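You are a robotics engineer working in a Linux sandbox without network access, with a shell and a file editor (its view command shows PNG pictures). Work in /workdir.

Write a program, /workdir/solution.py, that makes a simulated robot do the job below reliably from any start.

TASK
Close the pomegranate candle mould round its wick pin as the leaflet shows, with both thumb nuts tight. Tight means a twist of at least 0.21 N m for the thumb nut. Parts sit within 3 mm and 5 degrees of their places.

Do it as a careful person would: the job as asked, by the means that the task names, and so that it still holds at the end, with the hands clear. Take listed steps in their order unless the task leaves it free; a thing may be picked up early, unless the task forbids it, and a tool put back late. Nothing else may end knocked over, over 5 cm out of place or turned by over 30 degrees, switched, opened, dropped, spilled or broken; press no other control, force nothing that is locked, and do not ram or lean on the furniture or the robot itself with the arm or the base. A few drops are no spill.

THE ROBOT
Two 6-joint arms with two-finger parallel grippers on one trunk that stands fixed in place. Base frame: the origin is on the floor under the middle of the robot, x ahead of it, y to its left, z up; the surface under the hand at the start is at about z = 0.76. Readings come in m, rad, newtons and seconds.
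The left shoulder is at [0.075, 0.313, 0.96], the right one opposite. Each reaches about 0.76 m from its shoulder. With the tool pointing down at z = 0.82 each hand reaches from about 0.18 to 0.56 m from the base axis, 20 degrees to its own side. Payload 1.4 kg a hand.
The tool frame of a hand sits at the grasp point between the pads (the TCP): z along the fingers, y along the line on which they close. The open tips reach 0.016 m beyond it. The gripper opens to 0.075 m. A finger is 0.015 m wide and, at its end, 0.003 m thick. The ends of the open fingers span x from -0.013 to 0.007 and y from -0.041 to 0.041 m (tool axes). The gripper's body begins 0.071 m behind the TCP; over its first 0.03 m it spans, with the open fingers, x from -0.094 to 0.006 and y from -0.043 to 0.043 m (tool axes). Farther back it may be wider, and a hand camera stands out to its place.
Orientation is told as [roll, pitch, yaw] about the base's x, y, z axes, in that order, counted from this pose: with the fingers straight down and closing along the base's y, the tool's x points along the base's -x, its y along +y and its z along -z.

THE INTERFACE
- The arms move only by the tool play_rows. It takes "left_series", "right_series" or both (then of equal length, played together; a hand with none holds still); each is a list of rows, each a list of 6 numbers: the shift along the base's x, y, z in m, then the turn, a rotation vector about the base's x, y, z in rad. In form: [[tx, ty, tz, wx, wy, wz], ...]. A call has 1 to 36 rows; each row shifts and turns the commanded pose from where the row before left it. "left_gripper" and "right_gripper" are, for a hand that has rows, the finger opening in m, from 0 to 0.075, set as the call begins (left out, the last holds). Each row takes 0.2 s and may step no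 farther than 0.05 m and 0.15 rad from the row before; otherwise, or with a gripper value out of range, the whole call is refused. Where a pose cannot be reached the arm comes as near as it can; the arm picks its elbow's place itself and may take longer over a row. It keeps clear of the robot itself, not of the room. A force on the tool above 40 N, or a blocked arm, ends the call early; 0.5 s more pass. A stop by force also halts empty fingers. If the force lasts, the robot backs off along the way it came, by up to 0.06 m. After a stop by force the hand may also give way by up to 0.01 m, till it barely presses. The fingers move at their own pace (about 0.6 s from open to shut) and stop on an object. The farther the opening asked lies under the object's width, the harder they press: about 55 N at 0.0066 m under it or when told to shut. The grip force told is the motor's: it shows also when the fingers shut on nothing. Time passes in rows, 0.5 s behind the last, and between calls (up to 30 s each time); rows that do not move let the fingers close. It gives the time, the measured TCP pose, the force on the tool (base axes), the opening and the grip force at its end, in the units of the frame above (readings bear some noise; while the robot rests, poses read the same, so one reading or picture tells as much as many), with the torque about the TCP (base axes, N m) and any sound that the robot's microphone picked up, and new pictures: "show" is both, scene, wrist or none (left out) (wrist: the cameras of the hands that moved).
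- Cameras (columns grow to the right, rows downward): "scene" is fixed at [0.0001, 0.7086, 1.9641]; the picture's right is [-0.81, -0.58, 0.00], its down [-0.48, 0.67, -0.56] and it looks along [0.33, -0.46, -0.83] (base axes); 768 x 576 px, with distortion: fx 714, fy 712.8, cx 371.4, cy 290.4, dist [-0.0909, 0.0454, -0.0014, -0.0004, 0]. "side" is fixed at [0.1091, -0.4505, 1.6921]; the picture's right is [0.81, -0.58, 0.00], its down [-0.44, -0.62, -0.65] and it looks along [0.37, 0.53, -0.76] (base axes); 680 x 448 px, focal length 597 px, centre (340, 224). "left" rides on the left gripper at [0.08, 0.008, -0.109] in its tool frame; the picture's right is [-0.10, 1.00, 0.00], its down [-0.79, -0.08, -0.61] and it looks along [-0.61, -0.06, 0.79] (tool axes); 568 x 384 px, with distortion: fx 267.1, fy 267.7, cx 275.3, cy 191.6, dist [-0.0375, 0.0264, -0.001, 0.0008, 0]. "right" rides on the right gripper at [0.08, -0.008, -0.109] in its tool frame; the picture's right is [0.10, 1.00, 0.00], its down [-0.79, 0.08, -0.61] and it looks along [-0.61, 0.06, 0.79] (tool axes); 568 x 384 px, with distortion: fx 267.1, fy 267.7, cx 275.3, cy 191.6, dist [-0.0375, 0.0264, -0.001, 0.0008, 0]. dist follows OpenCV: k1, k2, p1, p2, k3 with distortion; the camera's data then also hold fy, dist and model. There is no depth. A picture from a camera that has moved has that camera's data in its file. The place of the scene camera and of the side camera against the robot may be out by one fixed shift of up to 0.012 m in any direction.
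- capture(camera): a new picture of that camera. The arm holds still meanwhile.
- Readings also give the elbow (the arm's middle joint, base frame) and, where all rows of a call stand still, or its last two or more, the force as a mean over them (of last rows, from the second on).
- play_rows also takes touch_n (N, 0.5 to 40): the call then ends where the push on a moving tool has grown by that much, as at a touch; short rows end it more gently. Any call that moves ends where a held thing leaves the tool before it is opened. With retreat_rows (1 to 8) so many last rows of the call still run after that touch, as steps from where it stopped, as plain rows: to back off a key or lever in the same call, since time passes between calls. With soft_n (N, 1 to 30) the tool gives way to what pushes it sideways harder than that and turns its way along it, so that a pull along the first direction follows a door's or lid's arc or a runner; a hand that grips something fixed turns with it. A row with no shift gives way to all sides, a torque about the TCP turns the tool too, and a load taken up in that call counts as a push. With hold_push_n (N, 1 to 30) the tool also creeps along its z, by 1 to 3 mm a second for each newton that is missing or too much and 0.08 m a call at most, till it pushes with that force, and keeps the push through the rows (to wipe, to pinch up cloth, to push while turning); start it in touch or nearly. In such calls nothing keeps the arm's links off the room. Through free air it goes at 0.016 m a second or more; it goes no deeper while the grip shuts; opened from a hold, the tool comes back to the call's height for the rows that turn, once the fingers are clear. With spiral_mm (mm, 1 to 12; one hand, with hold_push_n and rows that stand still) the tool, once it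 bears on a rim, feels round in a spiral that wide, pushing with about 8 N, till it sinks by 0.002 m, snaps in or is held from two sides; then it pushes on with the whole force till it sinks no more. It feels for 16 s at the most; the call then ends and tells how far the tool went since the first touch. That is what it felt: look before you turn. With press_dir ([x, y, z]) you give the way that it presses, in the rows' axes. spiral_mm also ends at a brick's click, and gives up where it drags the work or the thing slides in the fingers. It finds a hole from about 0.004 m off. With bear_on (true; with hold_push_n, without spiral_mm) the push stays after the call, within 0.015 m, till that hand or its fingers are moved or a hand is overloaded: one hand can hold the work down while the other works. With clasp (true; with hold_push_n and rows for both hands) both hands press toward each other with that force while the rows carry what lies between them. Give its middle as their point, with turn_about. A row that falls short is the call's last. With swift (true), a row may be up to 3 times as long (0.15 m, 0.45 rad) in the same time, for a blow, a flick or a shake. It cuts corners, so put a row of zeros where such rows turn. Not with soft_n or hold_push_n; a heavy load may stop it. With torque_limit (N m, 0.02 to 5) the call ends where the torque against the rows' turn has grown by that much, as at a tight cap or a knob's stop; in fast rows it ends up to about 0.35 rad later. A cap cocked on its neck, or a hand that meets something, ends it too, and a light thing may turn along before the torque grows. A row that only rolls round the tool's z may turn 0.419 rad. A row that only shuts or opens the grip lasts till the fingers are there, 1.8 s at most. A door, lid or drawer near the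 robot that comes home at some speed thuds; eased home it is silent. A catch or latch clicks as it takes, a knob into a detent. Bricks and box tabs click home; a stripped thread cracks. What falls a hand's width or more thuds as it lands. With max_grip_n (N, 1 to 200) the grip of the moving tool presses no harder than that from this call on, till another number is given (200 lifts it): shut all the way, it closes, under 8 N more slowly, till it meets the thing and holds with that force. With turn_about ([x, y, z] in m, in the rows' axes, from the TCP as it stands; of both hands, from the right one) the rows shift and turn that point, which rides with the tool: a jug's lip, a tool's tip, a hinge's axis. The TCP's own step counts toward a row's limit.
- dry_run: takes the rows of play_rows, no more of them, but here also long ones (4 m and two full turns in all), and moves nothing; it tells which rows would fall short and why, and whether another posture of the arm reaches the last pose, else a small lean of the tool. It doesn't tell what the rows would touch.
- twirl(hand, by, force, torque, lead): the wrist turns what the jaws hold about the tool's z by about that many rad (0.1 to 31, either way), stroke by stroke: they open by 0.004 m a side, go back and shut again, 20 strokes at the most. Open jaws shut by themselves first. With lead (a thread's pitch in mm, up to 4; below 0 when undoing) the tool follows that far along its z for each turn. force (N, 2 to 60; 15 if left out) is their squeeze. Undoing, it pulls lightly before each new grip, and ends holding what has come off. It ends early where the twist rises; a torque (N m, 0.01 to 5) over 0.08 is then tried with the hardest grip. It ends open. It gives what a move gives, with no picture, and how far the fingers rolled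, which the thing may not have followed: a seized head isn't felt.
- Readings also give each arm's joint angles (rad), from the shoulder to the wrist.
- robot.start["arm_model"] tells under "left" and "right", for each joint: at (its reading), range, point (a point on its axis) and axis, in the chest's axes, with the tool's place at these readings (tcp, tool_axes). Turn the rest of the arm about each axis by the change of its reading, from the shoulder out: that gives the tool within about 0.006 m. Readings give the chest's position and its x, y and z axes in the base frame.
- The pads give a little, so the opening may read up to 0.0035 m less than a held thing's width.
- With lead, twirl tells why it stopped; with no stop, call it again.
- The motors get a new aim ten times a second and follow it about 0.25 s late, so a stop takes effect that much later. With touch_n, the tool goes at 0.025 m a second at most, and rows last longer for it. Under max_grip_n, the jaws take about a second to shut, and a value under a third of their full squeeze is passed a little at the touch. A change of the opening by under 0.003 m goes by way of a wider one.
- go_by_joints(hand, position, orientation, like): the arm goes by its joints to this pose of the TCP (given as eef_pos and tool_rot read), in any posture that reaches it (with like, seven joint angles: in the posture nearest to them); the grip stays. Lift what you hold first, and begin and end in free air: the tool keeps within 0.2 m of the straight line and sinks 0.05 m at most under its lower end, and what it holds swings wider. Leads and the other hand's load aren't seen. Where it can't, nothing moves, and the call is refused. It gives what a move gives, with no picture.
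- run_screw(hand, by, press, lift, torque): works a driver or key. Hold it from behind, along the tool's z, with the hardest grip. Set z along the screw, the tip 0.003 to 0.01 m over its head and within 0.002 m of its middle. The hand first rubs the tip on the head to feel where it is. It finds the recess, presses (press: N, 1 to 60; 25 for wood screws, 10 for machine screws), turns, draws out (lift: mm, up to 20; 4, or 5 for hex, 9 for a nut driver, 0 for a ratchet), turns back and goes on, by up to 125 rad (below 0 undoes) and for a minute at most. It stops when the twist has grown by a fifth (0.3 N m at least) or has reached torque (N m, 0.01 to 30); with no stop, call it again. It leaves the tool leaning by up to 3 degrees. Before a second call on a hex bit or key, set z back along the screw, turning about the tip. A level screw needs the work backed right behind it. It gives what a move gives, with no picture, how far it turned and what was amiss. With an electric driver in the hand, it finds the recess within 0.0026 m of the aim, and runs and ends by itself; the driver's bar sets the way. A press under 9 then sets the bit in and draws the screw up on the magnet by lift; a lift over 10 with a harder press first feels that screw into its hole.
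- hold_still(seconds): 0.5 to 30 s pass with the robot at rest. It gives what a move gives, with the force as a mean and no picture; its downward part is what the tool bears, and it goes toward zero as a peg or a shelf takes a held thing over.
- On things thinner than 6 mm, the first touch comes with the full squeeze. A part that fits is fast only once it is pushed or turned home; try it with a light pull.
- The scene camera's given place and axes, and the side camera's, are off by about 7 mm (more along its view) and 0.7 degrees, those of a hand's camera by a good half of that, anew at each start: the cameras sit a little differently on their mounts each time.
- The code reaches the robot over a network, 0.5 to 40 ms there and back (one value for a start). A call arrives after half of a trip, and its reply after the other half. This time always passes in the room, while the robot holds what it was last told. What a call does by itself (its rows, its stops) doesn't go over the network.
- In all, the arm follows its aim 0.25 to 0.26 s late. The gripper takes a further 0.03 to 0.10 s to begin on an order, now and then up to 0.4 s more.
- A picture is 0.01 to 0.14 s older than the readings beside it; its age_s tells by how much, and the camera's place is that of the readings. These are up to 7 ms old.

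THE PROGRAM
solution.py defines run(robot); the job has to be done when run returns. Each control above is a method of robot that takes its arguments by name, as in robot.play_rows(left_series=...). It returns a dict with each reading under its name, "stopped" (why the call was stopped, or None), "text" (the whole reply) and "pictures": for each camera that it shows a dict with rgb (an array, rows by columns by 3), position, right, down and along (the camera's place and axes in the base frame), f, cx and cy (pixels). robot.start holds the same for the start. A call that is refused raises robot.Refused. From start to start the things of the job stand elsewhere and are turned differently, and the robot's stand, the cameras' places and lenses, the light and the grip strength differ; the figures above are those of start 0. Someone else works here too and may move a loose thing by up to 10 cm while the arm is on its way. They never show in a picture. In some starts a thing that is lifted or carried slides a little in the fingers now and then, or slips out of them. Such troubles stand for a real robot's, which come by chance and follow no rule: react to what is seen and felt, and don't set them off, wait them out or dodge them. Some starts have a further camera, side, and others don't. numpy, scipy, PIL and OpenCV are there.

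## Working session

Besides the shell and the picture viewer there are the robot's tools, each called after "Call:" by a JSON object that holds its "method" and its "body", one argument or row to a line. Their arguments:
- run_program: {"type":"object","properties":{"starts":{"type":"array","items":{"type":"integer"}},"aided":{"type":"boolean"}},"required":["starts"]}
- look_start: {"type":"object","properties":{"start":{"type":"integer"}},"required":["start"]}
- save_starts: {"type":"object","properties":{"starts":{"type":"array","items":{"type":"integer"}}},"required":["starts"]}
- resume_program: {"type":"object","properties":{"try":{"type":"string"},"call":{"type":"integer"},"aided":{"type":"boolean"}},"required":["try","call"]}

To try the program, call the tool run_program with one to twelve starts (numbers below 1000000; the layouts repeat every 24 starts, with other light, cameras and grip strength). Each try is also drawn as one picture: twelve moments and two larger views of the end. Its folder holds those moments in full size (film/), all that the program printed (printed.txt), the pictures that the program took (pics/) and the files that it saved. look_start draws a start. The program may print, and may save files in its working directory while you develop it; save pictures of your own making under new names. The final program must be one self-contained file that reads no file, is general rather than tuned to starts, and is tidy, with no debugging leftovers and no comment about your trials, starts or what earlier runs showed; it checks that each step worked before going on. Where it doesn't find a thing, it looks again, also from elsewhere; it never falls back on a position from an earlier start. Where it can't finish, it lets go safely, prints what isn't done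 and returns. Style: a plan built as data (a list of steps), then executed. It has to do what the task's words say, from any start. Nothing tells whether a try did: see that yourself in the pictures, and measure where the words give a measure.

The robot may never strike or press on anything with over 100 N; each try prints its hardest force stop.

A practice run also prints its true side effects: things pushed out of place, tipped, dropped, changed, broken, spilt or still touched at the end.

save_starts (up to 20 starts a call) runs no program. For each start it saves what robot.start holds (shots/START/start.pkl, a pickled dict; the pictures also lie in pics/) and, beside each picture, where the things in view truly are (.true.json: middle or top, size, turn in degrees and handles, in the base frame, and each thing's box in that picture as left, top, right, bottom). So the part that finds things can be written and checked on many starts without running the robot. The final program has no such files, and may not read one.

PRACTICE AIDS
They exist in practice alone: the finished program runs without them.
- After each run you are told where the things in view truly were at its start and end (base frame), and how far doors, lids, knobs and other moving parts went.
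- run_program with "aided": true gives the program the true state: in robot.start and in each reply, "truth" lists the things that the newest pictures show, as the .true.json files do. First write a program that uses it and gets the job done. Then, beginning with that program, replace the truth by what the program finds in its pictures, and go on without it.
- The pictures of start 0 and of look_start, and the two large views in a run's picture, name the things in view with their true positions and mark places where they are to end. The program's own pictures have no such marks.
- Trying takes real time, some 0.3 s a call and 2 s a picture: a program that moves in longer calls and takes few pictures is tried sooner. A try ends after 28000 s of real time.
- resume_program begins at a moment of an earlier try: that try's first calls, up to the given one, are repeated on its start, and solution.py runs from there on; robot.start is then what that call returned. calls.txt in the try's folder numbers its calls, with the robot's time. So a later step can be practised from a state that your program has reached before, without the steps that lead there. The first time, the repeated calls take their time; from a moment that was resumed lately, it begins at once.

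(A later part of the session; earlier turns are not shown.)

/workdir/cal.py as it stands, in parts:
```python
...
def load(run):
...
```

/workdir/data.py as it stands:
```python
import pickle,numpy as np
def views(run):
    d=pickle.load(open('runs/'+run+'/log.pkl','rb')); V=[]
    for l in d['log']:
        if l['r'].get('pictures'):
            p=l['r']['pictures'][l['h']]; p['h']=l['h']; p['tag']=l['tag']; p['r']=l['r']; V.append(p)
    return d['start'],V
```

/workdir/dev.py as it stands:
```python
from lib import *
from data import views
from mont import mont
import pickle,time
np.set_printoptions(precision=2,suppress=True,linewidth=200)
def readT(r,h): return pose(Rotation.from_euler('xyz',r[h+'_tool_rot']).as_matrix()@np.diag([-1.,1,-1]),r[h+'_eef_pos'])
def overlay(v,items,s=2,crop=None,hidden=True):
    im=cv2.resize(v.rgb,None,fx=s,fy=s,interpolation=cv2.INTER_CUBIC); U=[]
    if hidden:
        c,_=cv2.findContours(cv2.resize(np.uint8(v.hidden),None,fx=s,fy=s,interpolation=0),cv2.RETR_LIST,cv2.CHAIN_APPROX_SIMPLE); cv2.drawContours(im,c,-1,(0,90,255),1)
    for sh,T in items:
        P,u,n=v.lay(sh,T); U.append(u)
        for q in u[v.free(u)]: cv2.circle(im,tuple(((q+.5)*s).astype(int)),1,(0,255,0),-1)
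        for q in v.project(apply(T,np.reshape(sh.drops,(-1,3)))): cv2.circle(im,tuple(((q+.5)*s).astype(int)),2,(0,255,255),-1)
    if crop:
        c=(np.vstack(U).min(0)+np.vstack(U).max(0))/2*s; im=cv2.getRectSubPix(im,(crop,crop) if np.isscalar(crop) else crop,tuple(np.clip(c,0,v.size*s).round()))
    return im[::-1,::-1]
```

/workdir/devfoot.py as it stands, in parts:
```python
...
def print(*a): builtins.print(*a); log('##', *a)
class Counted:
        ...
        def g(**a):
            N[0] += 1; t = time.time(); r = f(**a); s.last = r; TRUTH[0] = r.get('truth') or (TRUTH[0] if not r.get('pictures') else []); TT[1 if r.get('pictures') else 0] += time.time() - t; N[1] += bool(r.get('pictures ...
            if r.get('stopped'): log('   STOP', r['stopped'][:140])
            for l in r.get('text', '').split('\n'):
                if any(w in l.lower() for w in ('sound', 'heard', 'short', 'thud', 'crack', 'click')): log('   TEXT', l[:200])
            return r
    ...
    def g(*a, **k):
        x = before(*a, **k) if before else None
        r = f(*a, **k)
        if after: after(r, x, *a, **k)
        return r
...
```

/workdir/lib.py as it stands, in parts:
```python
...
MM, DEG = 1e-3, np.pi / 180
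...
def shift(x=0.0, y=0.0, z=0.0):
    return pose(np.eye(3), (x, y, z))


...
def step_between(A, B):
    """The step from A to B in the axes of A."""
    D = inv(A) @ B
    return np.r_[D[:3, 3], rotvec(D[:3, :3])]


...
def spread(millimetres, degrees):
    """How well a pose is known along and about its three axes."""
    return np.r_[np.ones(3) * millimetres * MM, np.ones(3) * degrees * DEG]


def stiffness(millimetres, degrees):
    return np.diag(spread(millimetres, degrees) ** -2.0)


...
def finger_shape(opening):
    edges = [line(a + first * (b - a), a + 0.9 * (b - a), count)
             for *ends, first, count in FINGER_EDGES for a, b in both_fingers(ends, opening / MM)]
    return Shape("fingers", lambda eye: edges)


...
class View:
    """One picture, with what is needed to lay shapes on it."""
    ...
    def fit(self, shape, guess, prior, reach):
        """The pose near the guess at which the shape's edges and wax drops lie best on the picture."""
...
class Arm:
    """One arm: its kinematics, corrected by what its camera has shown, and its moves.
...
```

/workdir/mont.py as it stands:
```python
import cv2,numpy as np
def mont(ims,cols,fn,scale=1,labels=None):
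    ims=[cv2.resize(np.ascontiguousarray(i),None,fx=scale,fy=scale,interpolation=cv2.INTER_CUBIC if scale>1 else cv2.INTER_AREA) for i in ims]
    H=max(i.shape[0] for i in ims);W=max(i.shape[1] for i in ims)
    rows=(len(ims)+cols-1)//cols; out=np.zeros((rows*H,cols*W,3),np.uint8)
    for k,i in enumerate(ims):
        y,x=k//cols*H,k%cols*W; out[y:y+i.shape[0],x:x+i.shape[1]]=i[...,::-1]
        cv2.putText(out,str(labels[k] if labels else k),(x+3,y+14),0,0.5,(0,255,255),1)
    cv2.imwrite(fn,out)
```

```bash
cd /workdir; awk '/STEP start the first/{f=1} f{print; n++} n>125{exit}' runs/022_start2/log.txt | cut -c1-150
```

```text
[215] == STEP start the first thumb nut 563s
[215]  lies_at thumb nut False
[215]  grasp thumb nut right lean15 [-1.9 -1.6 22.2] (0, 0.045) 1.2s
[218]  look r [ 552.2 -105.7  842.6]
[218]     thumb nut m0.77 s1.00 [-0.6  1.1  0.3  0.5 -0.1  6.4] sur0.7 err[ 6.9 -1.2 -2. ] tilt 1.9/0
[219]   line z816.7 T lag[ 0.4  0.5  1.5 -0.2 -0.3 -0.2] F[1.3 1.7 0. ] Tz-0.03 w45.1
[221]  look r [ 551.4 -105.   816.7]
[221]     thumb nut m0.75 s1.00 [ 0.8 -0.4 -0.8  1.  -0.2  6. ] sur2.5 err[ 5.7 -3.1 -2.6] tilt 1.5/0
[222]   line z797.6 T lag[ 0.2  0.4 -0.   0.  -0.2  0.2] F[3.5 1.2 0.5] Tz-0.02 w45.1
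[225]  look r [ 549.6 -107.1  796.8]
[225]     thumb nut m0.79 s1.00 [  0.6   0.2  -0.4   0.7   0.3 -11.1] sur1.3 err[ 6.7 -1.4 -2.9] tilt 1.2/0
[226]   line z785.8 T lag[-0.4  0.4 -0.5  0.3  0.1  0.7] F[-1.8 -1.   0.4] Tz0.04 w45.1
[228]   line z780.3 T lag[ 0.7  1.6  0.9  0.4  0.1 -0.1] F[ 3.2  1.  -0.6] Tz0.04 w45.1
[230]   line z801.0  lag[-0.2  1.1 -3.4  0.2  0.2 -0.2] F[ 0.9  0.2 -1.8] Tz-0.01 w26.2
[233]  look r [ 551.7 -103.9  898.7]
[233]     held m0.79 [-0.5 -0.3  0.5  0.  -0.8  0. ] w26.2 err[ 9.9  1.  -1.6] tilt 0.8/1
[236]  look r [442.9  34.5 895.4]
[236]     held m0.76 [-0.6 -0.2  0.6 -0.  -0.6  0. ] w26.2 err[ 9.5  0.1 -1.1] tilt 0.7/1
[236]     clamp pla m0.84 s0.86 [-0.1  0.2  1.2 -0.6  0.3  0. ] sur2.7 err[ 9.2  1.8 -3.5] tilt 0.0/0
[236]     MISS lower mou m0.36 s1.00 sur3.7
[236]     upper mou m0.68 s0.86 [-0.5  2.2 -0.5  0.8  0.7 -0. ] sur3.4 err[ 8.9  1.3 -3. ] tilt 0.6/0
[239]   line z881.9 T lag[-0.9 -0.3 -0.6  0.1  0.5  0.2] F[-5.  -3.7 -1.9] Tz-0.01 w26.2
[241]  look r [488.6  -4.5 882.2]
[241]     held m0.75 [-0.6 -0.3  0.5  0.  -0.8  0. ] w26.2 err[ 7.3  1.1 -4.1] tilt 0.5/1
[241]     clamp pla m0.80 s0.94 [-0.2 -3.2 -1.  -0.8 -0.   0.2] sur2.3 err[ 6.3  1.4 -3.5] tilt 0.0/0
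[241]     lower mou m0.67 s1.00 [ -5.7   5.  -10.   -0.2  -1.4  -0.1] sur4.1 err[  0.8 -10.   -3.2] tilt 0.4/0
[241]     MISS upper mou m0.18 s0.91 sur11.6
[242]   line z871.3 T lag[-1.7  0.6 -2.1 -0.3  0.6  0.2] F[4.6 4.3 0.2] Tz0.00 w26.2
[244]   line z868.9 T lag[ 0.6  0.5  1.5  0.  -0.1  0.1] F[-2.5  0.  -1.7] Tz-0.02 w26.2
[245]   line z861.5  lag[-0.5  0.   2.1 -0.   0.1  0. ] F[1.8 1.6 0.6] Tz-0.03 w26.2
[245]  touch [0. 0.] [-0.6  0.1  4.1] entry 7
[246]   line z861.8  lag[ 1.1 -0.2  2.4  0.  -0.5  0.3] F[-2.9 -1.9 -0.7] Tz0.01 w26.2
[247]   line z868.8  lag[ 1.   0.3  1.4  0.1 -0.6  0.2] F[-3.4 -2.6 -1. ] Tz0.06 w26.2
[248]   felt wrist_force -0.700 z868.9
[249]   line z873.4  lag[ 1.2  0.7  2.   0.2 -0.6  0.2] F[-0.1 -0.7 -1. ] Tz0.00 w26.2
[250]   felt wrist_force -0.200 z873.3
[251]   line z867.5  lag[-0.2 -0.2  3.1 -0.1 -0.2  0.2] F[-0.5 -0.7 -1. ] Tz0.02 w26.2
[251]  resists False
[252]   line z869.4  lag[ 1.5 -0.3  2.   0.1 -0.5 -0.1] F[-3.7 -2.4 -1. ] Tz0.00 w26.2
[253]   line z887.0  lag[ 2.5  0.2  2.6  0.2 -0.5 -0.1] F[-3.6 -2.4 -0.5] Tz-0.04 w26.2
[255]  look r [482.6 -15.2 887. ]
[255]     held m0.79 [-0.5 -0.3  0.5  0.  -0.7  0. ] w26.2 err[ 7.5  1.2 -3.3] tilt 0.4/0
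[255]     MISS clamp pla m0.24 s0.91 sur8.1
[255]     lower mou m0.69 s1.00 [ -4.9  16.4 -21.8   0.    1.8   0.1] sur5.6 err[-17.4 -22.5  -3.2] tilt 0.4/0
[255]     MISS upper mou m0.20 s1.00 sur8.1
[256]   line z871.3 T lag[-1.5 -2.3 -2.1 -0.2  0.1 -0.2] F[3.8 2.1 0.1] Tz-0.03 w26.2
[258]   line z869.8 T lag[ 1.1  1.3  2.4  0.  -0.   0. ] F[-3.  -2.7 -0.1] Tz0.03 w26.2
[259]   line z860.1  lag[-0.1  0.5  0.7 -0.2  0.3  0.2] F[1.4 1.2 0.7] Tz-0.03 w26.2
[259]  touch [2. 0.] [1.4 1.7 2.7] entry 7
[260]   line z862.3  lag[ 1.2  2.1  2.9  0.3 -0.3  0.6] F[-3.1 -2.2 -1.2] Tz0.04 w26.2
[261]   line z867.8  lag[ 0.5  1.7  0.5  0.1 -0.2  0.6] F[-1.7 -0.8 -1.7] Tz0.03 w26.2
[262]   felt wrist_force -1.300 z867.9
[263]   line z871.8  lag[ 1.   2.2  0.4  0.2 -0.2  0.6] F[ 0.2 -0.2 -1.3] Tz0.01 w26.2
[264]   felt wrist_force -1.100 z871.8
[265]   line z865.9  lag[-0.5  1.4  1.5  0.   0.   0.7] F[-1.6 -1.9 -1.8] Tz0.01 w26.2
[265]  resists False
[266]   line z869.0  lag[ 0.9  1.2  1.6 -0.1 -0.1 -0.2] F[ 1.5  0.7 -0.4] Tz-0.01 w26.2
[267]   line z884.1  lag[ 1.4  0.9 -0.3 -0.1 -0.1 -0.1] F[ 1.5  0.1 -0.8] Tz-0.04 w26.2
[269]  look r [463.5 -26.9 884.1]
[269]     held m0.76 [-0.4 -0.3  0.5  0.1 -0.4 -0. ] w26.2 err[ 7.2  1.5 -2.2] tilt 0.4/0
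[269]     MISS clamp pla m0.05 s0.94 sur3.5
[269]     lower mou m0.69 s1.00 [ 1.5  0.1 -0.6 -1.5 -2.1  0.3] sur4.5 err[-17.8 -22.7  -3.2] tilt 0.5/0
[269]     MISS upper mou m0.18 s0.87 sur3.9
[270]   line z872.1 T lag[-1.4 -0.3 -1.3 -0.3  0.6  0.2] F[ 1.5  0.8 -0.9] Tz-0.03 w26.2
[272]   line z868.0 T lag[-0.1 -0.9  0.6  0.2 -0.1  0. ] F[ 3.2  2.5 -0.4] Tz-0.02 w26.2
[273]   line z862.4  lag[ 0.4 -0.3  3.   0.4 -0.4  0. ] F[ 1.4  0.9 -0.4] Tz0.01 w26.2
[273]  touch [-2.  0.] [-1.  -1.5  5.1] entry 7
[274]   line z862.5  lag[ 0.7  1.4  3.2  0.1 -0.6  0.5] F[-2.  -2.1 -0.4] Tz0.01 w26.2
[275]   line z868.7  lag[ 0.9  1.4  1.3  0.1 -0.6  0.5] F[-0.7 -0.4 -0.9] Tz0.01 w26.2
[276]   felt wrist_force -1.900 z868.8
[277]   line z872.7  lag[ 0.8  1.5  1.3  0.1 -0.5  0.5] F[-0.6 -1.2 -2.4] Tz0.02 w26.2
[278]   felt wrist_force -2.300 z872.8
[279]   line z867.7  lag[-0.3  0.5  3.3  0.  -0.3  0.4] F[1.8 1.  0.5] Tz0.02 w26.2
[279]  resists False
[280]   line z868.4  lag[ 0.1  0.6  1.   0.4 -0.4 -0.2] F[ 3.2  2.1 -1.2] Tz-0.03 w26.2
[281]   line z884.4  lag[ 0.9  0.3  0.1  0.6 -0.6 -0.2] F[-1.1 -0.7 -1.2] Tz-0.04 w26.2
[283]  look r [462.1 -27.2 884.7]
[283]     held m0.77 [-0.4 -0.3  0.5  0.1 -0.5 -0. ] w26.2 err[ 6.9  1.4 -1.6] tilt 0.9/1
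[283]     MISS clamp pla m0.06 s0.91 sur5.1
[283]     lower mou m0.69 s1.00 [ 1.2  0.1 -0.8 -1.2 -2.   0.3] sur4.3 err[-17.9 -22.9  -3.2] tilt 0.6/0
[283]     MISS upper mou m0.18 s0.88 sur5.6
[284]   line z877.5 T lag[-0.  -0.6  4.1  0.1  0.2  0.3] F[-0.4 -0.4  0.4] Tz0.00 w26.2
[286]   line z866.6 T lag[ 0.3 -0.2 -0.8  0.1  0.2  0.3] F[-0.2  0.4  0.5] Tz0.02 w26.2
[287]   line z858.3  lag[-0.2 -0.1 -1.1  0.1  0.3  0.4] F[ 0.9 -0.9  2. ] Tz0.00 w26.2
[287]  touch [0. 2.] [-1.7  1.5  0.9] entry 7
[288]   line z858.6  lag[ 0.3  1.9 -0.8  0.5  0.1  0.5] F[2.7 2.8 2.7] Tz0.05 w26.2
[289]   line z863.2  lag[-0.7  1.5 -4.2  0.4  0.2  0.5] F[ 0.6  0.3 -0.6] Tz0.03 w26.2
[290]   felt wrist_force -2.000 z863.3
[291]   line z867.2  lag[-0.5  1.1 -4.2  0.4  0.2  0.5] F[-0.1  0.2 -2.3] Tz0.01 w26.4
[292]   felt wrist_force -1.300 z867.3
[293]   line z864.4  lag[-1.1  0.8  0.   0.3  0.2  0.4] F[0.4 0.2 0.5] Tz-0.01 w26.4
[293]  resists False
[294]   line z864.6  lag[ 0.9  0.1 -2.8 -0.4  0.  -0.4] F[ 0.2  0.4 -0.8] Tz-0.08 w26.4
[295]   line z880.8  lag[ 1.4 -0.  -3.6 -0.5  0.1 -0.3] F[-1.9  0.1 -0.7] Tz0.01 w26.4
[297]  look r [462.8 -28.3 880.8]
[297]     held m0.77 [-0.4 -0.3  0.5  0.1 -0.5  0. ] w26.4 err[ 8.3 -0.  -1.5] tilt 0.5/0
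[297]     MISS clamp pla m0.05 s0.97 sur3.2
[297]     lower mou m0.67 s1.00 [-0.3 -0.9 -0.8 -0.9 -1.9  0.2] sur5.1 err[-17.7 -22.4  -3.2] tilt 0.7/0
[297]     MISS upper mou m0.18 s0.87 sur5.4
[298]   line z873.5 T lag[-2.1 -0.3  0.1  0.   0.3  0.2] F[ 3.3  2.4 -0.3] Tz-0.02 w26.4
[300]   line z870.3 T lag[ 0.1  0.   2.9  0.2 -0.   0. ] F[0.3 0.1 0. ] Tz-0.01 w26.4
[301]   line z861.7  lag[-0.  -0.5  2.3  0.2 -0.   0. ] F[-2.8 -2.5 -0.7] Tz-0.03 w26.4
[301]  touch [ 0. -2.] [ 1.2 -2.   4.3] entry 7
[302]   line z861.1  lag[ 0.4  1.3  1.7  0.  -0.5  0.6] F[-3.6 -1.9 -0.7] Tz0.02 w26.4
[303]   line z867.4  lag[ 1.   0.8 -0.   0.1 -0.4  0.4] F[-1.   0.6 -0.9] Tz-0.01 w26.4
[304]   felt wrist_force -0.900 z867.5
[305]   line z870.8  lag[ 0.7  1.1 -0.6 -0.  -0.4  0.5] F[-0.4 -1.5 -1.9] Tz0.02 w26.4
[306]   felt wrist_force -1.500 z870.9
[307]   line z866.9  lag[-0.2  0.6  2.5 -0.1 -0.2  0.5] F[1.6 1.8 1. ] Tz0.01 w26.4
[307]  resists False
[308]   line z869.4  lag[ 1.3  1.   2.   0.5 -0.4 -0.2] F[-2.3 -1.  -1.2] Tz0.02 w26.4
[309]   line z883.8  lag[ 1.6  0.4 -0.6  0.4 -0.3 -0.1] F[-0.8  0.7 -2. ] Tz-0.01 w26.4
[311]  look r [463.2 -28.2 883.8]
[311]     held m0.77 [-0.3 -0.3  0.5  0.1 -0.5 -0. ] w26.4 err[ 7.8  2.2 -1.6] tilt 0.4/1
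[311]     MISS clamp pla m0.05 s0.94 sur3.5
[311]     lower mou m0.64 s1.00 [ 2.1  0.6 -0.1  0.2 -2.1  0.5] sur3.8 err[-17.7 -22.3  -3.2] tilt 0.7/0
[311]     MISS upper mou m0.21 s0.87 sur6.3
[312]   line z876.2 T lag[-0.8 -0.6  2.8 -0.  -0.   0.2] F[-4.3 -3.8 -1.5] Tz0.01 w26.4
[314]   line z868.5 T lag[-0.4 -0.1  1.1 -0.  -0.   0.2] F[-0.1 -0.2 -0.4] Tz-0.01 w26.4
[315]   line z859.8  lag[-0.7 -0.3  0.4 -0.2  0.2  0.2] F[0.  0.6 0.2] Tz0.00 w26.4
[315]  touch [3.5 0. ] [1.8 2.1 2.4] entry 7
[316]   line z859.9  lag[0.1 1.7 0.5 0.5 0.2 0.5] F[1.3 1.9 0.3] Tz0.05 w26.4
[317]   line z865.1  lag[-0.4  1.6 -2.3  0.3  0.2  0.3] F[-0.3 -0.4 -1.8] Tz0.04 w26.4
[318]   felt wrist_force -1.600 z865.2
[319]   line z869.8  lag[-0.1  1.  -1.6  0.3  0.   0.3] F[-0.8 -1.4 -1.2] Tz0.01 w26.4
[320]   felt wrist_force -0.900 z869.9
```

```bash
cd /workdir; awk '/STEP close the/{f=1} f{print}' runs/022_start11/log.txt | grep -v " line \| felt " | head -120 | cut -c1-150
```

```text
[178] == STEP close the mould with the upper half 466s
[178]  lies_at upper mould half False
[178]  grasp upper mould half right lean5 [ 0.  0. 27.] (0, 0.07500000000000001) 0.6s
[182]  look r [ 399.9 -247.2  860.1]
[182]     upper mou m0.83 s1.00 [ 0.1  0.5 -1.2 -0.3 -0.4 -0.2] sur0.7 err[14.   8.1  2.3] tilt 7.6/7
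[185]  look r [ 400.7 -244.7  832.3]
[185]     upper mou m0.84 s1.00 [ 0.2  0.9 -0.4 -0.1 -0.2  0.1] sur2.2 err[13.8  8.7  2.1] tilt 7.6/7
[188]  look r [ 400.5 -245.   815.3]
[188]     upper mou m0.82 s1.00 [ 0.4  0.2 -0.2 -0.2 -0.2 -0.1] sur1.2 err[13.6  8.7  2.1] tilt 7.7/7
[196]  look r [ 401.9 -245.6  905.8]
[196]     held m0.74 [-0.7 -0.1  0.1  0.  -0.1 -0.1] w57.8 err[11.2  7.3  2.6] tilt 8.0/7
[199]  look r [ 396.3 -110.7  899.6]
[199]     held m0.62 [-1.   0.3  0.5 -0.6 -0.2 -0.2] w57.8 err[ 9.  12.   1.8] tilt 1.2/1
[199]     clamp pla m0.72 s0.71 [-3.4  1.2  2.8  0.1  0.1 -0.1] sur3.6 err[ 7.4 11.3 -0.5] tilt 0.0/0
[199]     lower mou m0.78 s0.89 [-0.3  0.3  1.1 -0.5  0.2 -0.1] sur1.5 err[ 7.8 10.8  0.5] tilt 0.7/0
[204]  look r [450.3 -84.9 890.6]
[204]     held m0.64 [-0.8  0.3  0.3 -0.6 -0.1 -0.2] w57.8 err[ 6.7 12.3  0.2] tilt 0.3/1
[204]     clamp pla m0.85 s1.00 [-1.3  0.8 -0.6  0.1 -0.1  0.7] sur2.5 err[ 8.2 11.3 -0.5] tilt 0.0/0
[204]     lower mou m0.83 s1.00 [ 0.1 -0.  -0.   0.   0.   0.2] sur0.3 err[ 8.7 11.   0.5] tilt 0.7/0
[208]  touch [0. 0.] [-0.5 -0.  28.3] entry 37
[215]  look r [455.2 -76.2 892.8]
[215]     clamp pla m0.80 s0.74 [-0.5  0.7 -0.8 -0.5  0.1  0.2] sur2.0 err[ 8.2 11.6 -0.5] tilt 0.0/0
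[215]     lower mou m0.73 s0.89 [-0.2  3.6 -1.7 -0.2 -0.2 -0.1] sur1.0 err[5.1 9.6 0.5] tilt 0.7/0
[215]     upper mou m0.77 s0.98 [ 0.4  2.5  2.9 -1.4 -0.7 -0. ] sur2.7 err[ 7.5 10.8  2.5] tilt 1.4/0
[218]  look r [458.5 -83.4 890.5]
[218]     clamp pla m0.84 s0.75 [ 1.   4.7  0.4  0.1  0.1 -0. ] sur5.9 err[ 6.4 10.  -0.5] tilt 0.0/0
[218]     lower mou m0.66 s1.00 [-0.1 -0.8 -0.1 -1.6  0.  -0.1] sur2.9 err[6.6 9.7 0.5] tilt 0.8/0
[218]     upper mou m0.72 s0.93 [-0.6 -1.9 -1.5  0.6  0.4 -0.3] sur2.2 err[ 6.  10.4  1.7] tilt 1.0/0
[218]  confirm upper mould half True (array([-0.1,  2.3, 49.7]), 'tilt0.9')
[218] ## To close the mould with the upper half: the upper mould half isn't all the way in its place.
[218]  lies_at upper mould half True
[221]  look r [453.  -78.2 891. ]
[221]     clamp pla m0.81 s0.74 [-0.2  4.7 -0.2 -0.5 -0.1  0.8] sur5.9 err[ 5.6  9.9 -0.5] tilt 0.0/0
[221]     lower mou m0.72 s0.89 [-0.3  3.3 -1.6 -0.1 -0.2  0.1] sur0.9 err[2.7 7.9 0.5] tilt 0.9/0
[221]     upper mou m0.77 s0.97 [ 0.2  1.4  1.1 -0.8 -0.2 -0.1] sur4.7 err[4.4 9.1 2. ] tilt 1.1/0
[224]  look r [457.  -83.6 892.2]
[224]     clamp pla m0.82 s0.75 [ 0.5  5.8 -0.  -0.   0.  -0.2] sur1.4 err[ 8.1  9.8 -0.5] tilt 0.0/0
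[224]     lower mou m0.66 s1.00 [-0.1 -0.4 -0.1 -1.3  0.1 -0.2] sur2.4 err[8.  9.2 0.5] tilt 1.0/0
[224]     upper mou m0.73 s0.95 [-0.7 -1.9 -1.1  0.5  0.1 -0.1] sur1.9 err[ 7.2 10.1  1.7] tilt 1.0/0
[224]  confirm upper mould half True (array([-0. ,  1.8, 49.7]), 'tilt0.9')
[224] == STEP start the first thumb nut 585s
[224]  lies_at thumb nut False
[224]  grasp thumb nut right lean5 [ 0.1  0.8 22.5] (0, 0.045) 1.3s
[227]  look r [ 523.6 -414.   852.7]
[227]     thumb nut m0.66 s1.00 [ 0.1 -2.  -5.  -0.3  3.2 -1.5] sur1.7 err[19.3  9.  -3.6] tilt 1.1/0
[230]  look r [ 524.9 -418.5  823.6]
[230]     MISS thumb nut m0.09 s1.00 sur3.7
[230] ## To start the first thumb nut: the thumb nut isn't where it was.
[235]  look r [ 469.1 -405.5  918.9]
[238]  look r [ 543.  -402.1  907. ]
[238]     rec yellow [ 572.3 -359. ] pin0:0.00 thu0:0.76 thu62:0.54 thu90:0.51 thu180:0.41 0.3s
[241]  look r [ 568.6 -358.7  893.3]
[241]     rec yellow [ 573.8 -362.6] pin0:0.00 thu0:0.74 thu62:0.54 thu90:0.49 thu180:0.40 0.3s
[241]     thumb nut m0.74 s1.00 [ 0.  -0.  -0.  -2.3  1.3  0. ] sur0.6 err[18.2  9.9 -0.9] tilt 1.4/0
[241]  lies_at thumb nut False
[241]  grasp thumb nut right lean15 [-2.5  0.  22.2] (0, 0.045) 1.2s
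[244]  look r [ 570.5 -362.9  849.4]
[244]     thumb nut m0.78 s1.00 [  0.7   0.4   0.2  -0.6   0.1 -24.1] sur1.5 err[19.1 10.8 -0.7] tilt 1.8/0
[247]  look r [ 569.8 -361.5  826.7]
[247]     thumb nut m0.76 s1.00 [ -1.2   1.2  -0.3   0.8   0.7 -20.4] sur3.2 err[12.6  5.3 -1. ] tilt 1.6/0
[250]  look r [ 564.7 -366.6  808.3]
[250]     thumb nut m0.79 s1.00 [ -1.1   1.2   0.1   0.9   0.8 -19.6] sur3.0 err[ 7.3  2.3 -1. ] tilt 1.4/0
[260]  look r [ 551.  -368.   892.4]
[260]     held m0.73 [-0.8  0.1  0.4 -0.1 -1.   0. ] w26.3 err[14.4  1.1 -2.3] tilt 1.2/1
[261]    STOP stopped in row 16 (right hand): the arm was blocked; the commanded pose is now the measured one
[262] ## To start the first thumb nut: the right hand was stopped on its way.
[262]  lies_at thumb nut False
[265]  look r [ 466.7 -198.   896.9]
[265]     held m0.78 [-0.8  0.1  0.4 -0.2 -0.9  0. ] w26.3 err[3.5 2.7 1.2] tilt 0.3/1
[265]     clamp pla m0.78 s0.88 [ 0.3  2.5  0.2 -0.6 -0.5  0.3] sur3.4 err[ 1.2  1.5 -0.5] tilt 0.0/0
[265]     lower mou m0.63 s1.00 [-1.1 -0.8 -0.2 -1.1 -0.1  0. ] sur3.1 err[1.5 1.1 0.4] tilt 1.1/0
[265]     upper mou m0.70 s1.00 [ 1.6 -4.2  1.5 -0.  -1.  -0.5] sur3.2 err[-0.2  0.6  1.9] tilt 1.0/0
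[270]  look r [ 454.8 -141.9  886. ]
[270]     held m0.77 [-0.8  0.1  0.5 -0.1 -1.   0. ] w26.3 err[3.7 0.6 0.3] tilt 0.4/1
[270]     clamp pla m0.76 s0.91 [ 0.6  4.  -0.8 -0.5 -0.2 -0. ] sur1.7 err[ 2.1  0.8 -0.5] tilt 0.0/0
[270]     lower mou m0.74 s1.00 [ 0.  -0.4 -0.1 -0.7 -0.1 -0. ] sur1.5 err[2.4 0.4 0.4] tilt 1.2/0
[270]     upper mou m0.74 s0.98 [-0.7 -0.9 -1.6  1.5  0.2  0.1] sur4.3 err[1.5 1.  1.7] tilt 0.8/0
[274]  touch [0. 0.] [ 0.5 -0.7  6.4] entry 7
[280]  resists True
[283] == STEP start the second thumb nut 763s
[283]  lies_at thumb nut False
[283]  grasp thumb nut right lean55 [-7.8  0.  18.4] (0, 0.045) 4.5s
[286]  look r [ 528.1 -216.9  844.7]
[286]     thumb nut m0.71 s1.00 [-1.  -1.8  2.4  1.2  2.2  1.1] sur1.5 err[4.6 3.6 1.2] tilt 63.0/62
[289]  look r [ 530.  -214.5  819.1]
[289]     thumb nut m0.69 s1.00 [ 0.1 -0.9  0.4 -0.4  3.6  2.7] sur3.0 err[5.1 3.4 0.7] tilt 63.8/62
[292]  look r [ 530.7 -213.   802.1]
[292]     thumb nut m0.66 s1.00 [-0.2 -0.5  0.1 -0.5  3.7  2.5] sur2.3 err[5.3 3.3 0.3] tilt 64.3/62
[300]  look r [ 530.7 -214.8  892.1]
[300]     held m0.77 [-0.6  0.1  1.7 -0.   1.5  0. ] w26.9 err[5.6 2.1 0.2] tilt 63.1/62
[300] ##    put aside thumb nut
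[311]  look r [230.5 -99.  920.9]
[311]     rec yellow [ 378.2 -258. ] pin0:0.00 thu0:0.00 thu62:0.00 thu90:0.00 thu180:0.00 0.3s
[311]     rec yellow [267.2 -64.4] pin0:0.35 thu0:0.67 thu62:0.51 thu90:0.50 thu180:0.42 0.3s
[314]  look r [270.4 -57.2 892.3]
[314]     rec yellow [267.4 -65.3] pin0:0.32 thu0:0.75 thu62:0.59 thu90:0.42 thu180:0.43 0.3s
[314]     thumb nut m0.75 s1.00 [ 0.   0.  -0.   1.4  1.3 -0. ] sur0.4 err[3.  0.6 6.5] tilt 0.9/0
[314]  grasp thumb nut right lean10 [-1.6  0.3 22.4] (0, 0.045) 1.3s
[317]  look r [264.8 -63.5 850.5]
[317]     thumb nut m0.72 s1.00 [ 1.2  1.2 -3.6 -3.8 -0.4  3.1] sur1.6 err[3.6 2.6 3.8] tilt 1.1/0
[320]  look r [266.  -63.1 821.9]
[320]     thumb nut m0.71 s1.00 [-0.4  1.2 -0.1  0.1 -0.   3.6] sur2.7 err[4.1 2.9 3.2] tilt 0.8/0
[323]  look r [266.1 -62.5 803.1]
[323]     thumb nut m0.72 s1.00 [-1.   1.4  0.   1.   1.   3. ] sur3.4 err[4.2 2.9 3. ] tilt 0.9/0
[331]  look r [266.4 -63.1 896.2]
[331]     held m0.70 [-0.7  0.1  1.  -0.1 -0.4  0. ] w26.5 err[3.8 0.6 3.3] tilt 0.7/0
[334]  look r [376.8 -26.6 899.4]
[334]     held m0.72 [-0.4  0.1  0.7 -0.1 -0.5  0. ] w26.5 err[ 3.7 -0.6  1.8] tilt 0.0/1
[334]     clamp pla m0.74 s0.58 [ 0.4  2.4  0.2 -1.5 -0.5 -0.1] sur3.4 err[ 1.4 -0.5 -0.5] tilt 0.0/0
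[334]     lower mou m0.76 s0.54 [ 0.  -0.8  0.1 -0.9  0.1  0.2] sur1.4 err[ 1.7 -0.9  0.4] tilt 1.2/0
[334]     upper mou m0.74 s0.85 [-0.2 -1.8 -0.7  0.1 -0.3 -0.2] sur5.4 err[3.1 0.2 1.4] tilt 0.7/0
[339]  look r [429.4 -55.1 887.5]
[339]     held m0.71 [-0.5  0.1  0.7 -0.1 -0.7  0. ] w26.5 err[2.5 1.9 0.9] tilt 0.3/1
[339]     clamp pla m0.83 s0.44 [-1.6  0.4  0.1 -0.6 -0.5  0.6] sur3.3 err[ 2.3  0.3 -0.5] tilt 0.0/0
[339]     lower mou m0.73 s0.60 [20.7 24.1 -3.7  0.7 -0.   1. ] sur5.9 err[-19.7  -7.7   0.5] tilt 1.2/0
[339]     MISS upper mou m0.11 s0.85 sur3.2
[343]  touch [0. 0.] [0.4 0.6 3.8] entry 7
[349]  resists False
[353]  look r [407.4 -62.6 887.1]
[353]     held m0.69 [-0.5  0.1  0.8 -0.1 -0.6  0. ] w26.3 err[3.6 0.6 1.5] tilt 0.4/1
```

```bash
cd /workdir; awk '/STEP get the right/{f=1} f{print}' runs/022_start10/log.txt | head -22 | cut -c1-150; head -24 runs/022_start6/log.txt | cut -c1-150;  grep -c "fingers False" runs/022*/log.txt
```

```text
[20] == STEP get the right arm's bearings 53s
[24]  look r [419.6 -20.7 893.1]
[24]     clamp pla m0.65 s0.94 [ -6.5 -12.7 -14.5  -2.3   1.3  -5.5] sur2.8 err[ -9.8 -10.2  -0.5] tilt 0.0/0
[24]     spot_plate True
[27]  look r [423.4 -36.7 891.2]
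[27]   fingers False
[28]  look r [423.4 -36.7 891.2]
[28]     clamp pla m0.63 s0.97 [-0.2 -0.2  1.  -0.2  0.  -0.2] sur1.6 err[-10.3 -10.7  -0.5] tilt 0.0/0
[28]     spot_plate True
[31]  look r [441.8 -31.4 891.7]
[31]   fingers False
[32]  look r [441.8 -31.4 891.7]
[32]     clamp pla m0.63 s0.88 [0.6 5.1 0.2 0.9 0.  0.1] sur2.3 err[ -9.9 -10.2  -0.5] tilt 0.0/0
[35]  look r [434.3 -20.2 890.8]
[35]   fingers False
[36]  look r [434.3 -20.2 890.8]
[36]     clamp pla m0.74 s0.97 [-1.8  1.6 -0.7  0.4 -0.3 -0.1] sur2.2 err[-7.6 -9.6 -0.5] tilt 0.0/0
[39]  look r [397.7 -32.5 891.3]
[39]   fingers False
[40]  look r [397.7 -32.5 891.3]
[40]     clamp pla m0.77 s0.97 [-0.  -3.1  0.9 -0.3  0.5  0.1] sur2.7 err[ -6.7 -10.2  -0.5] tilt 0.0/0
[43]  look r [448.  -20.6 892.8]
[0] wall 16:17:14
[0] == STEP get the left arm's bearings 0s
[3]  look l [418.6  21.1 894.2]
[3]     clamp pla m0.72 s0.92 [ -0.    0.  -15.3  -3.7  -1.4  -0. ] sur1.9 err[-1.3  7.7 -0.5] tilt 0.0/0
[3]     spot_plate True
[6]  look l [421.8  45.7 893.3]
[6]   fingers False
[7]  look l [421.8  45.7 893.3]
[7]     clamp pla m0.76 s0.98 [-0.  -0.2  1.2 -0.   0.1 -0. ] sur1.5 err[-2.9  9.6 -0.5] tilt 0.0/0
[7]     spot_plate True
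[10]  look l [440.2  40.9 892.6]
[10]   fingers False
[11]  look l [440.2  40.9 892.6]
[11]     clamp pla m0.79 s0.89 [ 0.3  5.8 -2.   0.6 -0.1 -0.4] sur3.5 err[-4.2  7.8 -0.5] tilt 0.0/0
[14]  look l [428.9  29.6 891. ]
[14]   fingers False
[15]  look l [428.9  29.6 891. ]
[15]     clamp pla m0.74 s0.96 [2.8 1.5 0.3 0.6 0.3 0.5] sur3.3 err[-1.   6.6 -0.5] tilt 0.0/0
[18]  look l [392.8  40.6 892.3]
[18]   fingers False
[19]  look l [392.8  40.6 892.3]
[19]     clamp pla m0.80 s0.99 [ 1.3 -1.6  1.1  0.3 -0.1  0. ] sur2.6 err[-4.   6.6 -0.5] tilt 0.0/0
[22]  look l [437.8  29.4 891.5]
[22]   fingers False
runs/022_start1/log.txt:0
runs/022_start10/log.txt:30
runs/022_start11/log.txt:0
runs/022_start13/log.txt:0
runs/022_start16/log.txt:0
runs/022_start19/log.txt:0
runs/022_start2/log.txt:0
runs/022_start3/log.txt:0
runs/022_start4/log.txt:0
runs/022_start5/log.txt:0
runs/022_start6/log.txt:17
runs/022_start7/log.txt:0
```

```bash
cd /workdir; cat > f1.py <<'EOF'
from dev import *
import glob,sys
ims=[];tags=[]
for run,n in (('10','027'),('10','031'),('6','006'),('6','010'),('3','006'),('11','006')):
    d=pickle.load(open(f'runs/022_start{run}/v{n}.pkl','rb')); v=View(d['p'])
    side='right' if run=='10' else 'left'
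    st=pickle.load(open(f'shots/{run}/start.pkl','rb'))
    class R: start=st
    arm=Arm(R,side)
    f=v.fit(finger_shape(arm.opening),inv(arm.lens),stiffness(5,0.05),12)
    print(run,n,f.match,f.seen,step_between(inv(arm.lens),f.pose)/spread(1,1))
    ims.append(overlay(v,[(finger_shape(arm.opening),f.pose)],hidden=False)); tags.append(run+n)
mont(ims,2,'v/a.png',0.7,tags)
EOF
python3 f1.py
```

```text
10 027 0.3717676434770535 1.0 [ 3.72 -1.69 -7.59 -0.   -0.    0.  ]
10 031 0.39837316869291034 1.0 [ 3.08 -1.65 -8.33  0.   -0.    0.  ]
6 006 0.348061613703277 1.0 [ 5.41  1.09 -7.72  0.   -0.   -0.  ]
6 010 0.37441363300245556 1.0 [ 4.77  1.07 -8.71  0.   -0.   -0.  ]
3 006 0.7049203260255275 1.0 [-1.57  1.59  0.47  0.04 -0.   -0.02]Traceback (most recent call last):
  File "/workdir/f1.py", line 5, in <module>
    d=pickle.load(open(f'runs/022_start{run}/v{n}.pkl','rb')); v=View(d['p'])
                  ~~~~^^^^^^^^^^^^^^^^^^^^^^^^^^^^^^^^^^^^^^
FileNotFoundError: [Errno 2] No such file or directory: 'runs/022_start11/v006.pkl'
```

View /workdir/v/a.png

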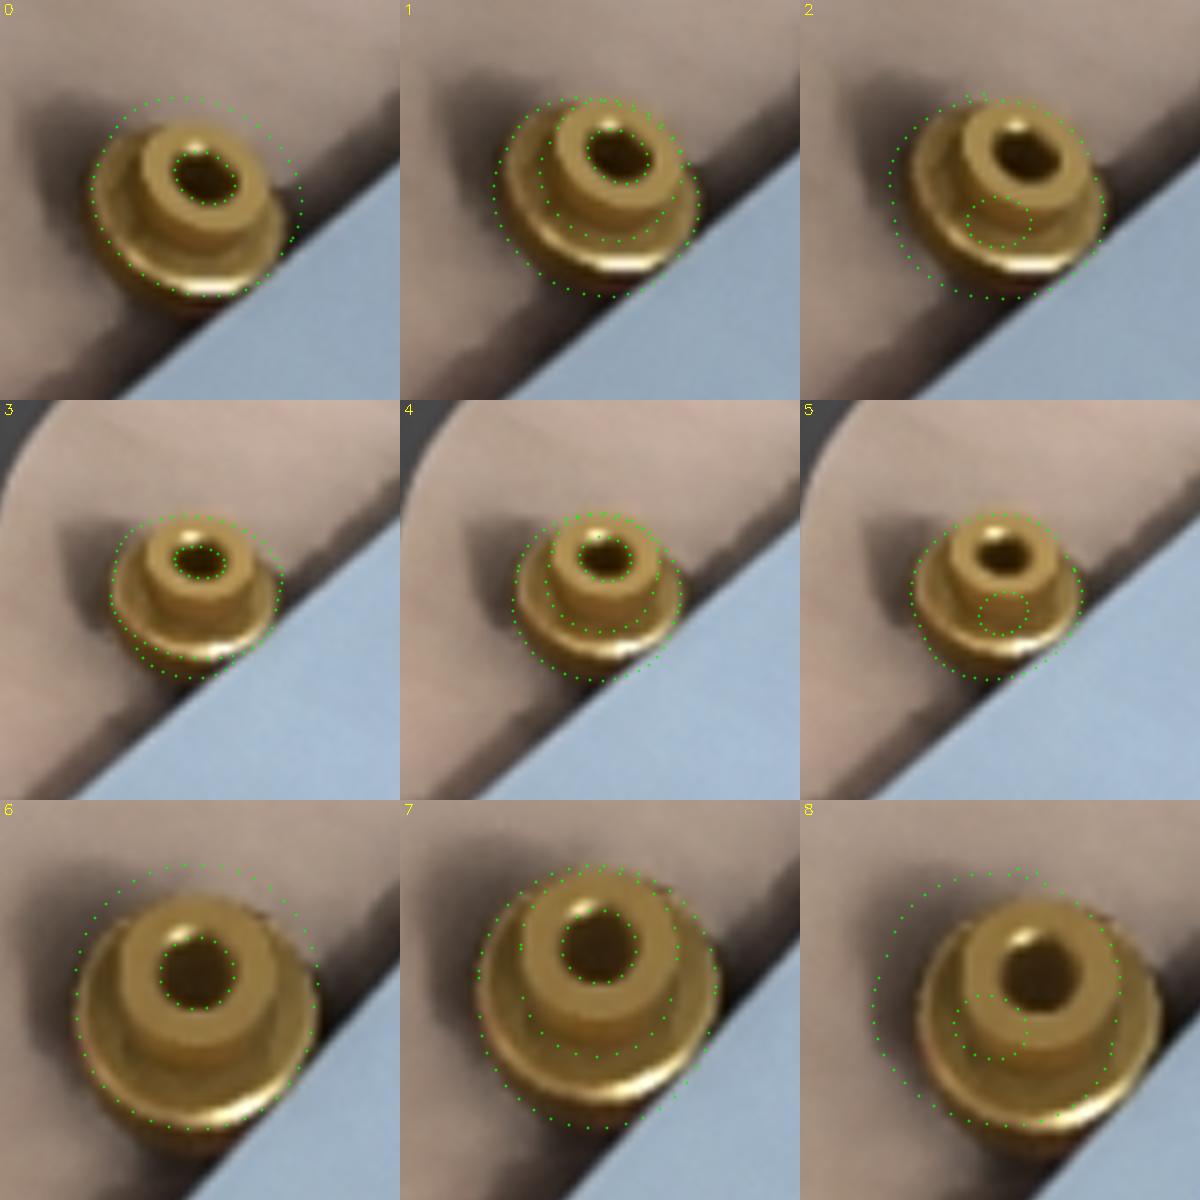

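```bash
cd /workdir; sed -i "s/,('11','006'))/)/; s/('10','031'),//" f1.py; python3 f1.py
```

```text
10 027 0.3717676434770535 1.0 [ 3.72 -1.69 -7.59 -0.   -0.    0.  ]
6 006 0.348061613703277 1.0 [ 5.41  1.09 -7.72  0.   -0.   -0.  ]
6 010 0.37441363300245556 1.0 [ 4.77  1.07 -8.71  0.   -0.   -0.  ]
3 006 0.7049203260255275 1.0 [-1.57  1.59  0.47  0.04 -0.   -0.02]
```

View /workdir/v/a.png

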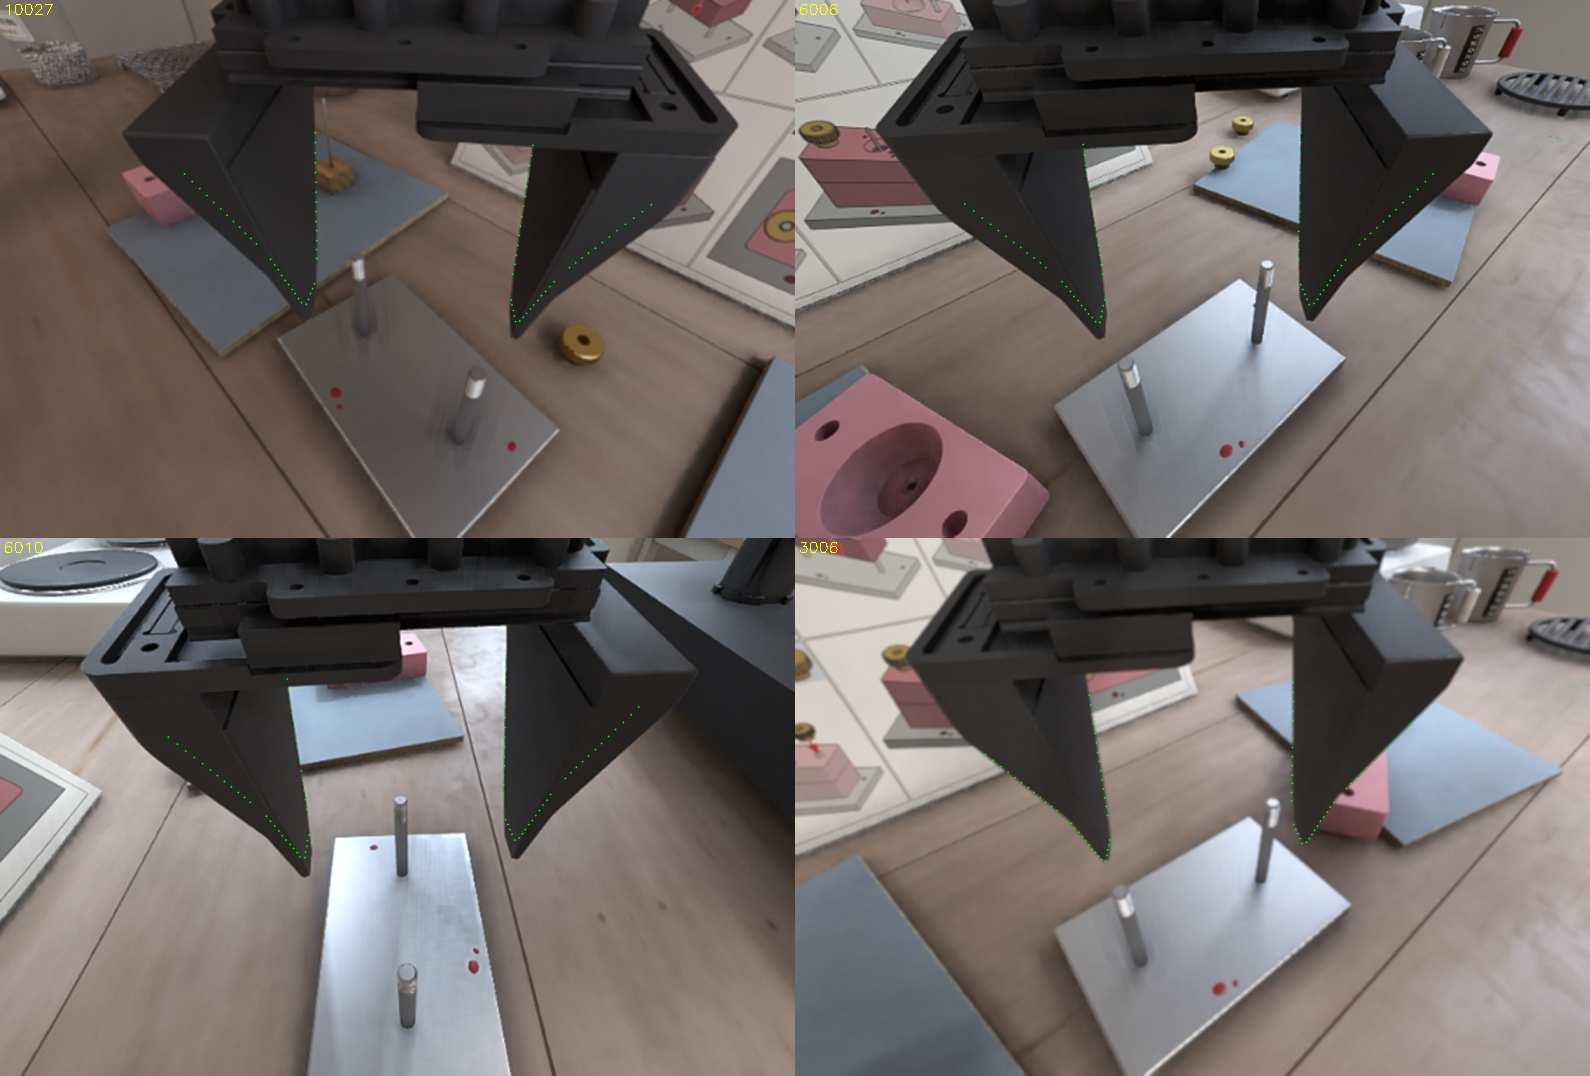

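```bash
cd /workdir; cat > f2.py <<'EOF'
from dev import *
import itertools
out=[]
for n in range(24):
    st=pickle.load(open(f'shots/{n}/start.pkl','rb'))
    class R: start=st
    for side in ('left','right'):
        arm=Arm(R,side); v=View(st['pictures'][side]); sh=finger_shape(arm.opening)
        f0=v.fit(sh,inv(arm.lens),stiffness(5,0.05),12)
        t=time.time()
        fits=[v.fit(sh,inv(arm.lens)@shift(*np.array(o)*MM),stiffness(5,0.05),12) for o in itertools.product((-4,0,4),repeat=3)]
        f=max(fits,key=lambda f:f.match); f=v.fit(sh,f.pose,stiffness(5,0.05),3)
        d=step_between(inv(arm.lens),f.pose)[:3]/MM; out.append(d)
        print(n,side[0],'%.2f %.2f'%(f0.match,f.match),d,step_between(f0.pose,f.pose)[:3]/MM,sum(norm(step_between(g.pose,f.pose)[:3])<1*MM for g in fits))
print(np.mean(out,0),np.std(out,0),time.time()-t)
EOF
python3 f2.py
```

```text
0 l 0.78 0.79 [-1.8   3.66 -2.07] [ 0.   -0.01 -0.01] 19
0 r 0.70 0.71 [ 1.75 -5.39 -1.45] [ 0.01  0.01 -0.01] 17
1 l 0.78 0.78 [ 4.34 -4.38 -3.9 ] [ 0.01 -0.01 -0.03] 15
1 r 0.74 0.75 [-0.38 -5.88 -3.49] [ 0.01  0.01 -0.01] 16
2 l 0.43 0.76 [ 7.49 -2.97 -9.47] [ 5.51 -2.18 -9.56] 12
2 r 0.77 0.78 [-1.19 -2.8   4.24] [-0.02 -0.02  0.06] 23
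3 l 0.69 0.70 [-1.55  1.53  0.51] [ 0.01 -0.03  0.02] 26
3 r 0.73 0.73 [-0.47  2.11 -0.5 ] [-0.01 -0.01 -0.03] 23
4 l 0.71 0.74 [ 5.33  1.01 -7.35] [ 0.03 -0.03 -0.08] 19
4 r 0.81 0.81 [-5.68  4.23  2.4 ] [-0.01 -0.    0.04] 15
5 l 0.75 0.75 [ 0.88  5.75 -2.67] [ 0.01 -0.01 -0.02] 16
5 r 0.77 0.78 [2.06 2.78 1.15] [-0.   -0.02  0.01] 19
6 l 0.38 0.81 [ 9.66  1.09 -1.66] [ 4.81 -0.    6.76] 9
6 r 0.77 0.77 [-5.33 -0.12  7.24] [-0.03 -0.01  0.08] 22
7 l 0.80 0.79 [-4.74  3.33  8.96] [-0.04 -0.    0.1 ] 19
7 r 0.81 0.81 [ 0.89  1.32 -1.73] [ 0.   -0.01 -0.01] 25
8 l 0.80 0.80 [-2.69 -2.72  6.88] [-0.03 -0.01  0.08] 22
8 r 0.81 0.81 [ 3.23 -1.62 -1.04] [ 0.01  0.   -0.02] 23
9 l 0.78 0.78 [5.79 3.21 0.72] [-0.   -0.01 -0.01] 14
9 r 0.68 0.70 [ 2.92 -0.62 -1.87] [-0.01 -0.01 -0.07] 26
10 l 0.80 0.81 [-1.51 -0.81  4.34] [-0.02 -0.    0.05] 26
10 r 0.41 0.76 [ 7.95 -1.61 -1.58] [3.67 0.1  5.13] 11
11 l 0.76 0.76 [-2.11  0.97  1.54] [-0.   -0.02  0.02] 26
11 r 0.80 0.80 [-1.89  2.44  4.65] [-0.02  0.    0.06] 23
12 l 0.79 0.80 [ 1.53 -3.46  3.8 ] [-0.01  0.    0.04] 17
12 r 0.79 0.79 [ 4.62 -1.37 -3.95] [ 0.01 -0.01 -0.04] 22
13 l 0.72 0.74 [ 1.66 -1.38  0.64] [ 0.01 -0.02  0.02] 24
13 r 0.69 0.70 [1.51 0.15 2.25] [-0.01 -0.01  0.01] 26
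14 l 0.77 0.77 [ 3.11  0.95 -3.22] [ 0.01 -0.01 -0.05] 26
14 r 0.77 0.77 [ 4.5   3.66 -3.26] [ 0.    0.   -0.02] 15
15 l 0.80 0.80 [-3.33 -1.65  2.01] [-0.01  0.    0.03] 24
15 r 0.78 0.78 [-0.34  1.44  1.  ] [-0.    0.01  0.01] 26
16 l 0.80 0.80 [-0.97  0.35 -0.45] [-0. -0. -0.] 27
16 r 0.79 0.80 [ 2.81 -3.   -7.2 ] [ 0.01 -0.01 -0.04] 20
17 l 0.80 0.81 [-0.57  2.19 -0.24] [-0.    0.01 -0.  ] 23
17 r 0.78 0.78 [-0.57  0.99  0.48] [-0.    0.02  0.02] 27
18 l 0.77 0.78 [ 2.17 -1.36  4.24] [-0.01  0.01  0.04] 25
18 r 0.74 0.74 [ 5.99 -2.11 -6.29] [ 0.01  0.01 -0.05] 18
19 l 0.77 0.77 [0.19 2.7  1.1 ] [-0.   -0.02  0.03] 23
19 r 0.79 0.79 [ 3.6  -0.55  6.21] [-0.01  0.    0.04] 20
20 l 0.74 0.74 [1.96 3.31 1.63] [-0.   -0.01  0.04] 18
20 r 0.78 0.78 [ 1.54 -1.38  0.95] [0.   0.01 0.  ] 27
21 l 0.77 0.77 [-2.65 -1.62  1.04] [-0.   -0.01  0.02] 24
21 r 0.75 0.76 [-0.48 -0.46 -9.61] [ 0.02 -0.03 -0.04] 23
22 l 0.76 0.76 [-5.42 -0.51  5.77] [-0.03 -0.01  0.06] 21
22 r 0.78 0.79 [ 2.92 -1.48  0.61] [ 0.    0.01 -0.  ] 20
23 l 0.80 0.81 [4.49 0.52 1.19] [ 0.   -0.02 -0.  ] 20
23 r 0.69 0.70 [ 5.75 -4.06 -4.04] [ 0.01 -0.02 -0.04] 13
[ 1.19 -0.07 -0.03] [3.53 2.59 4.1 ] 0.11107540130615234
```

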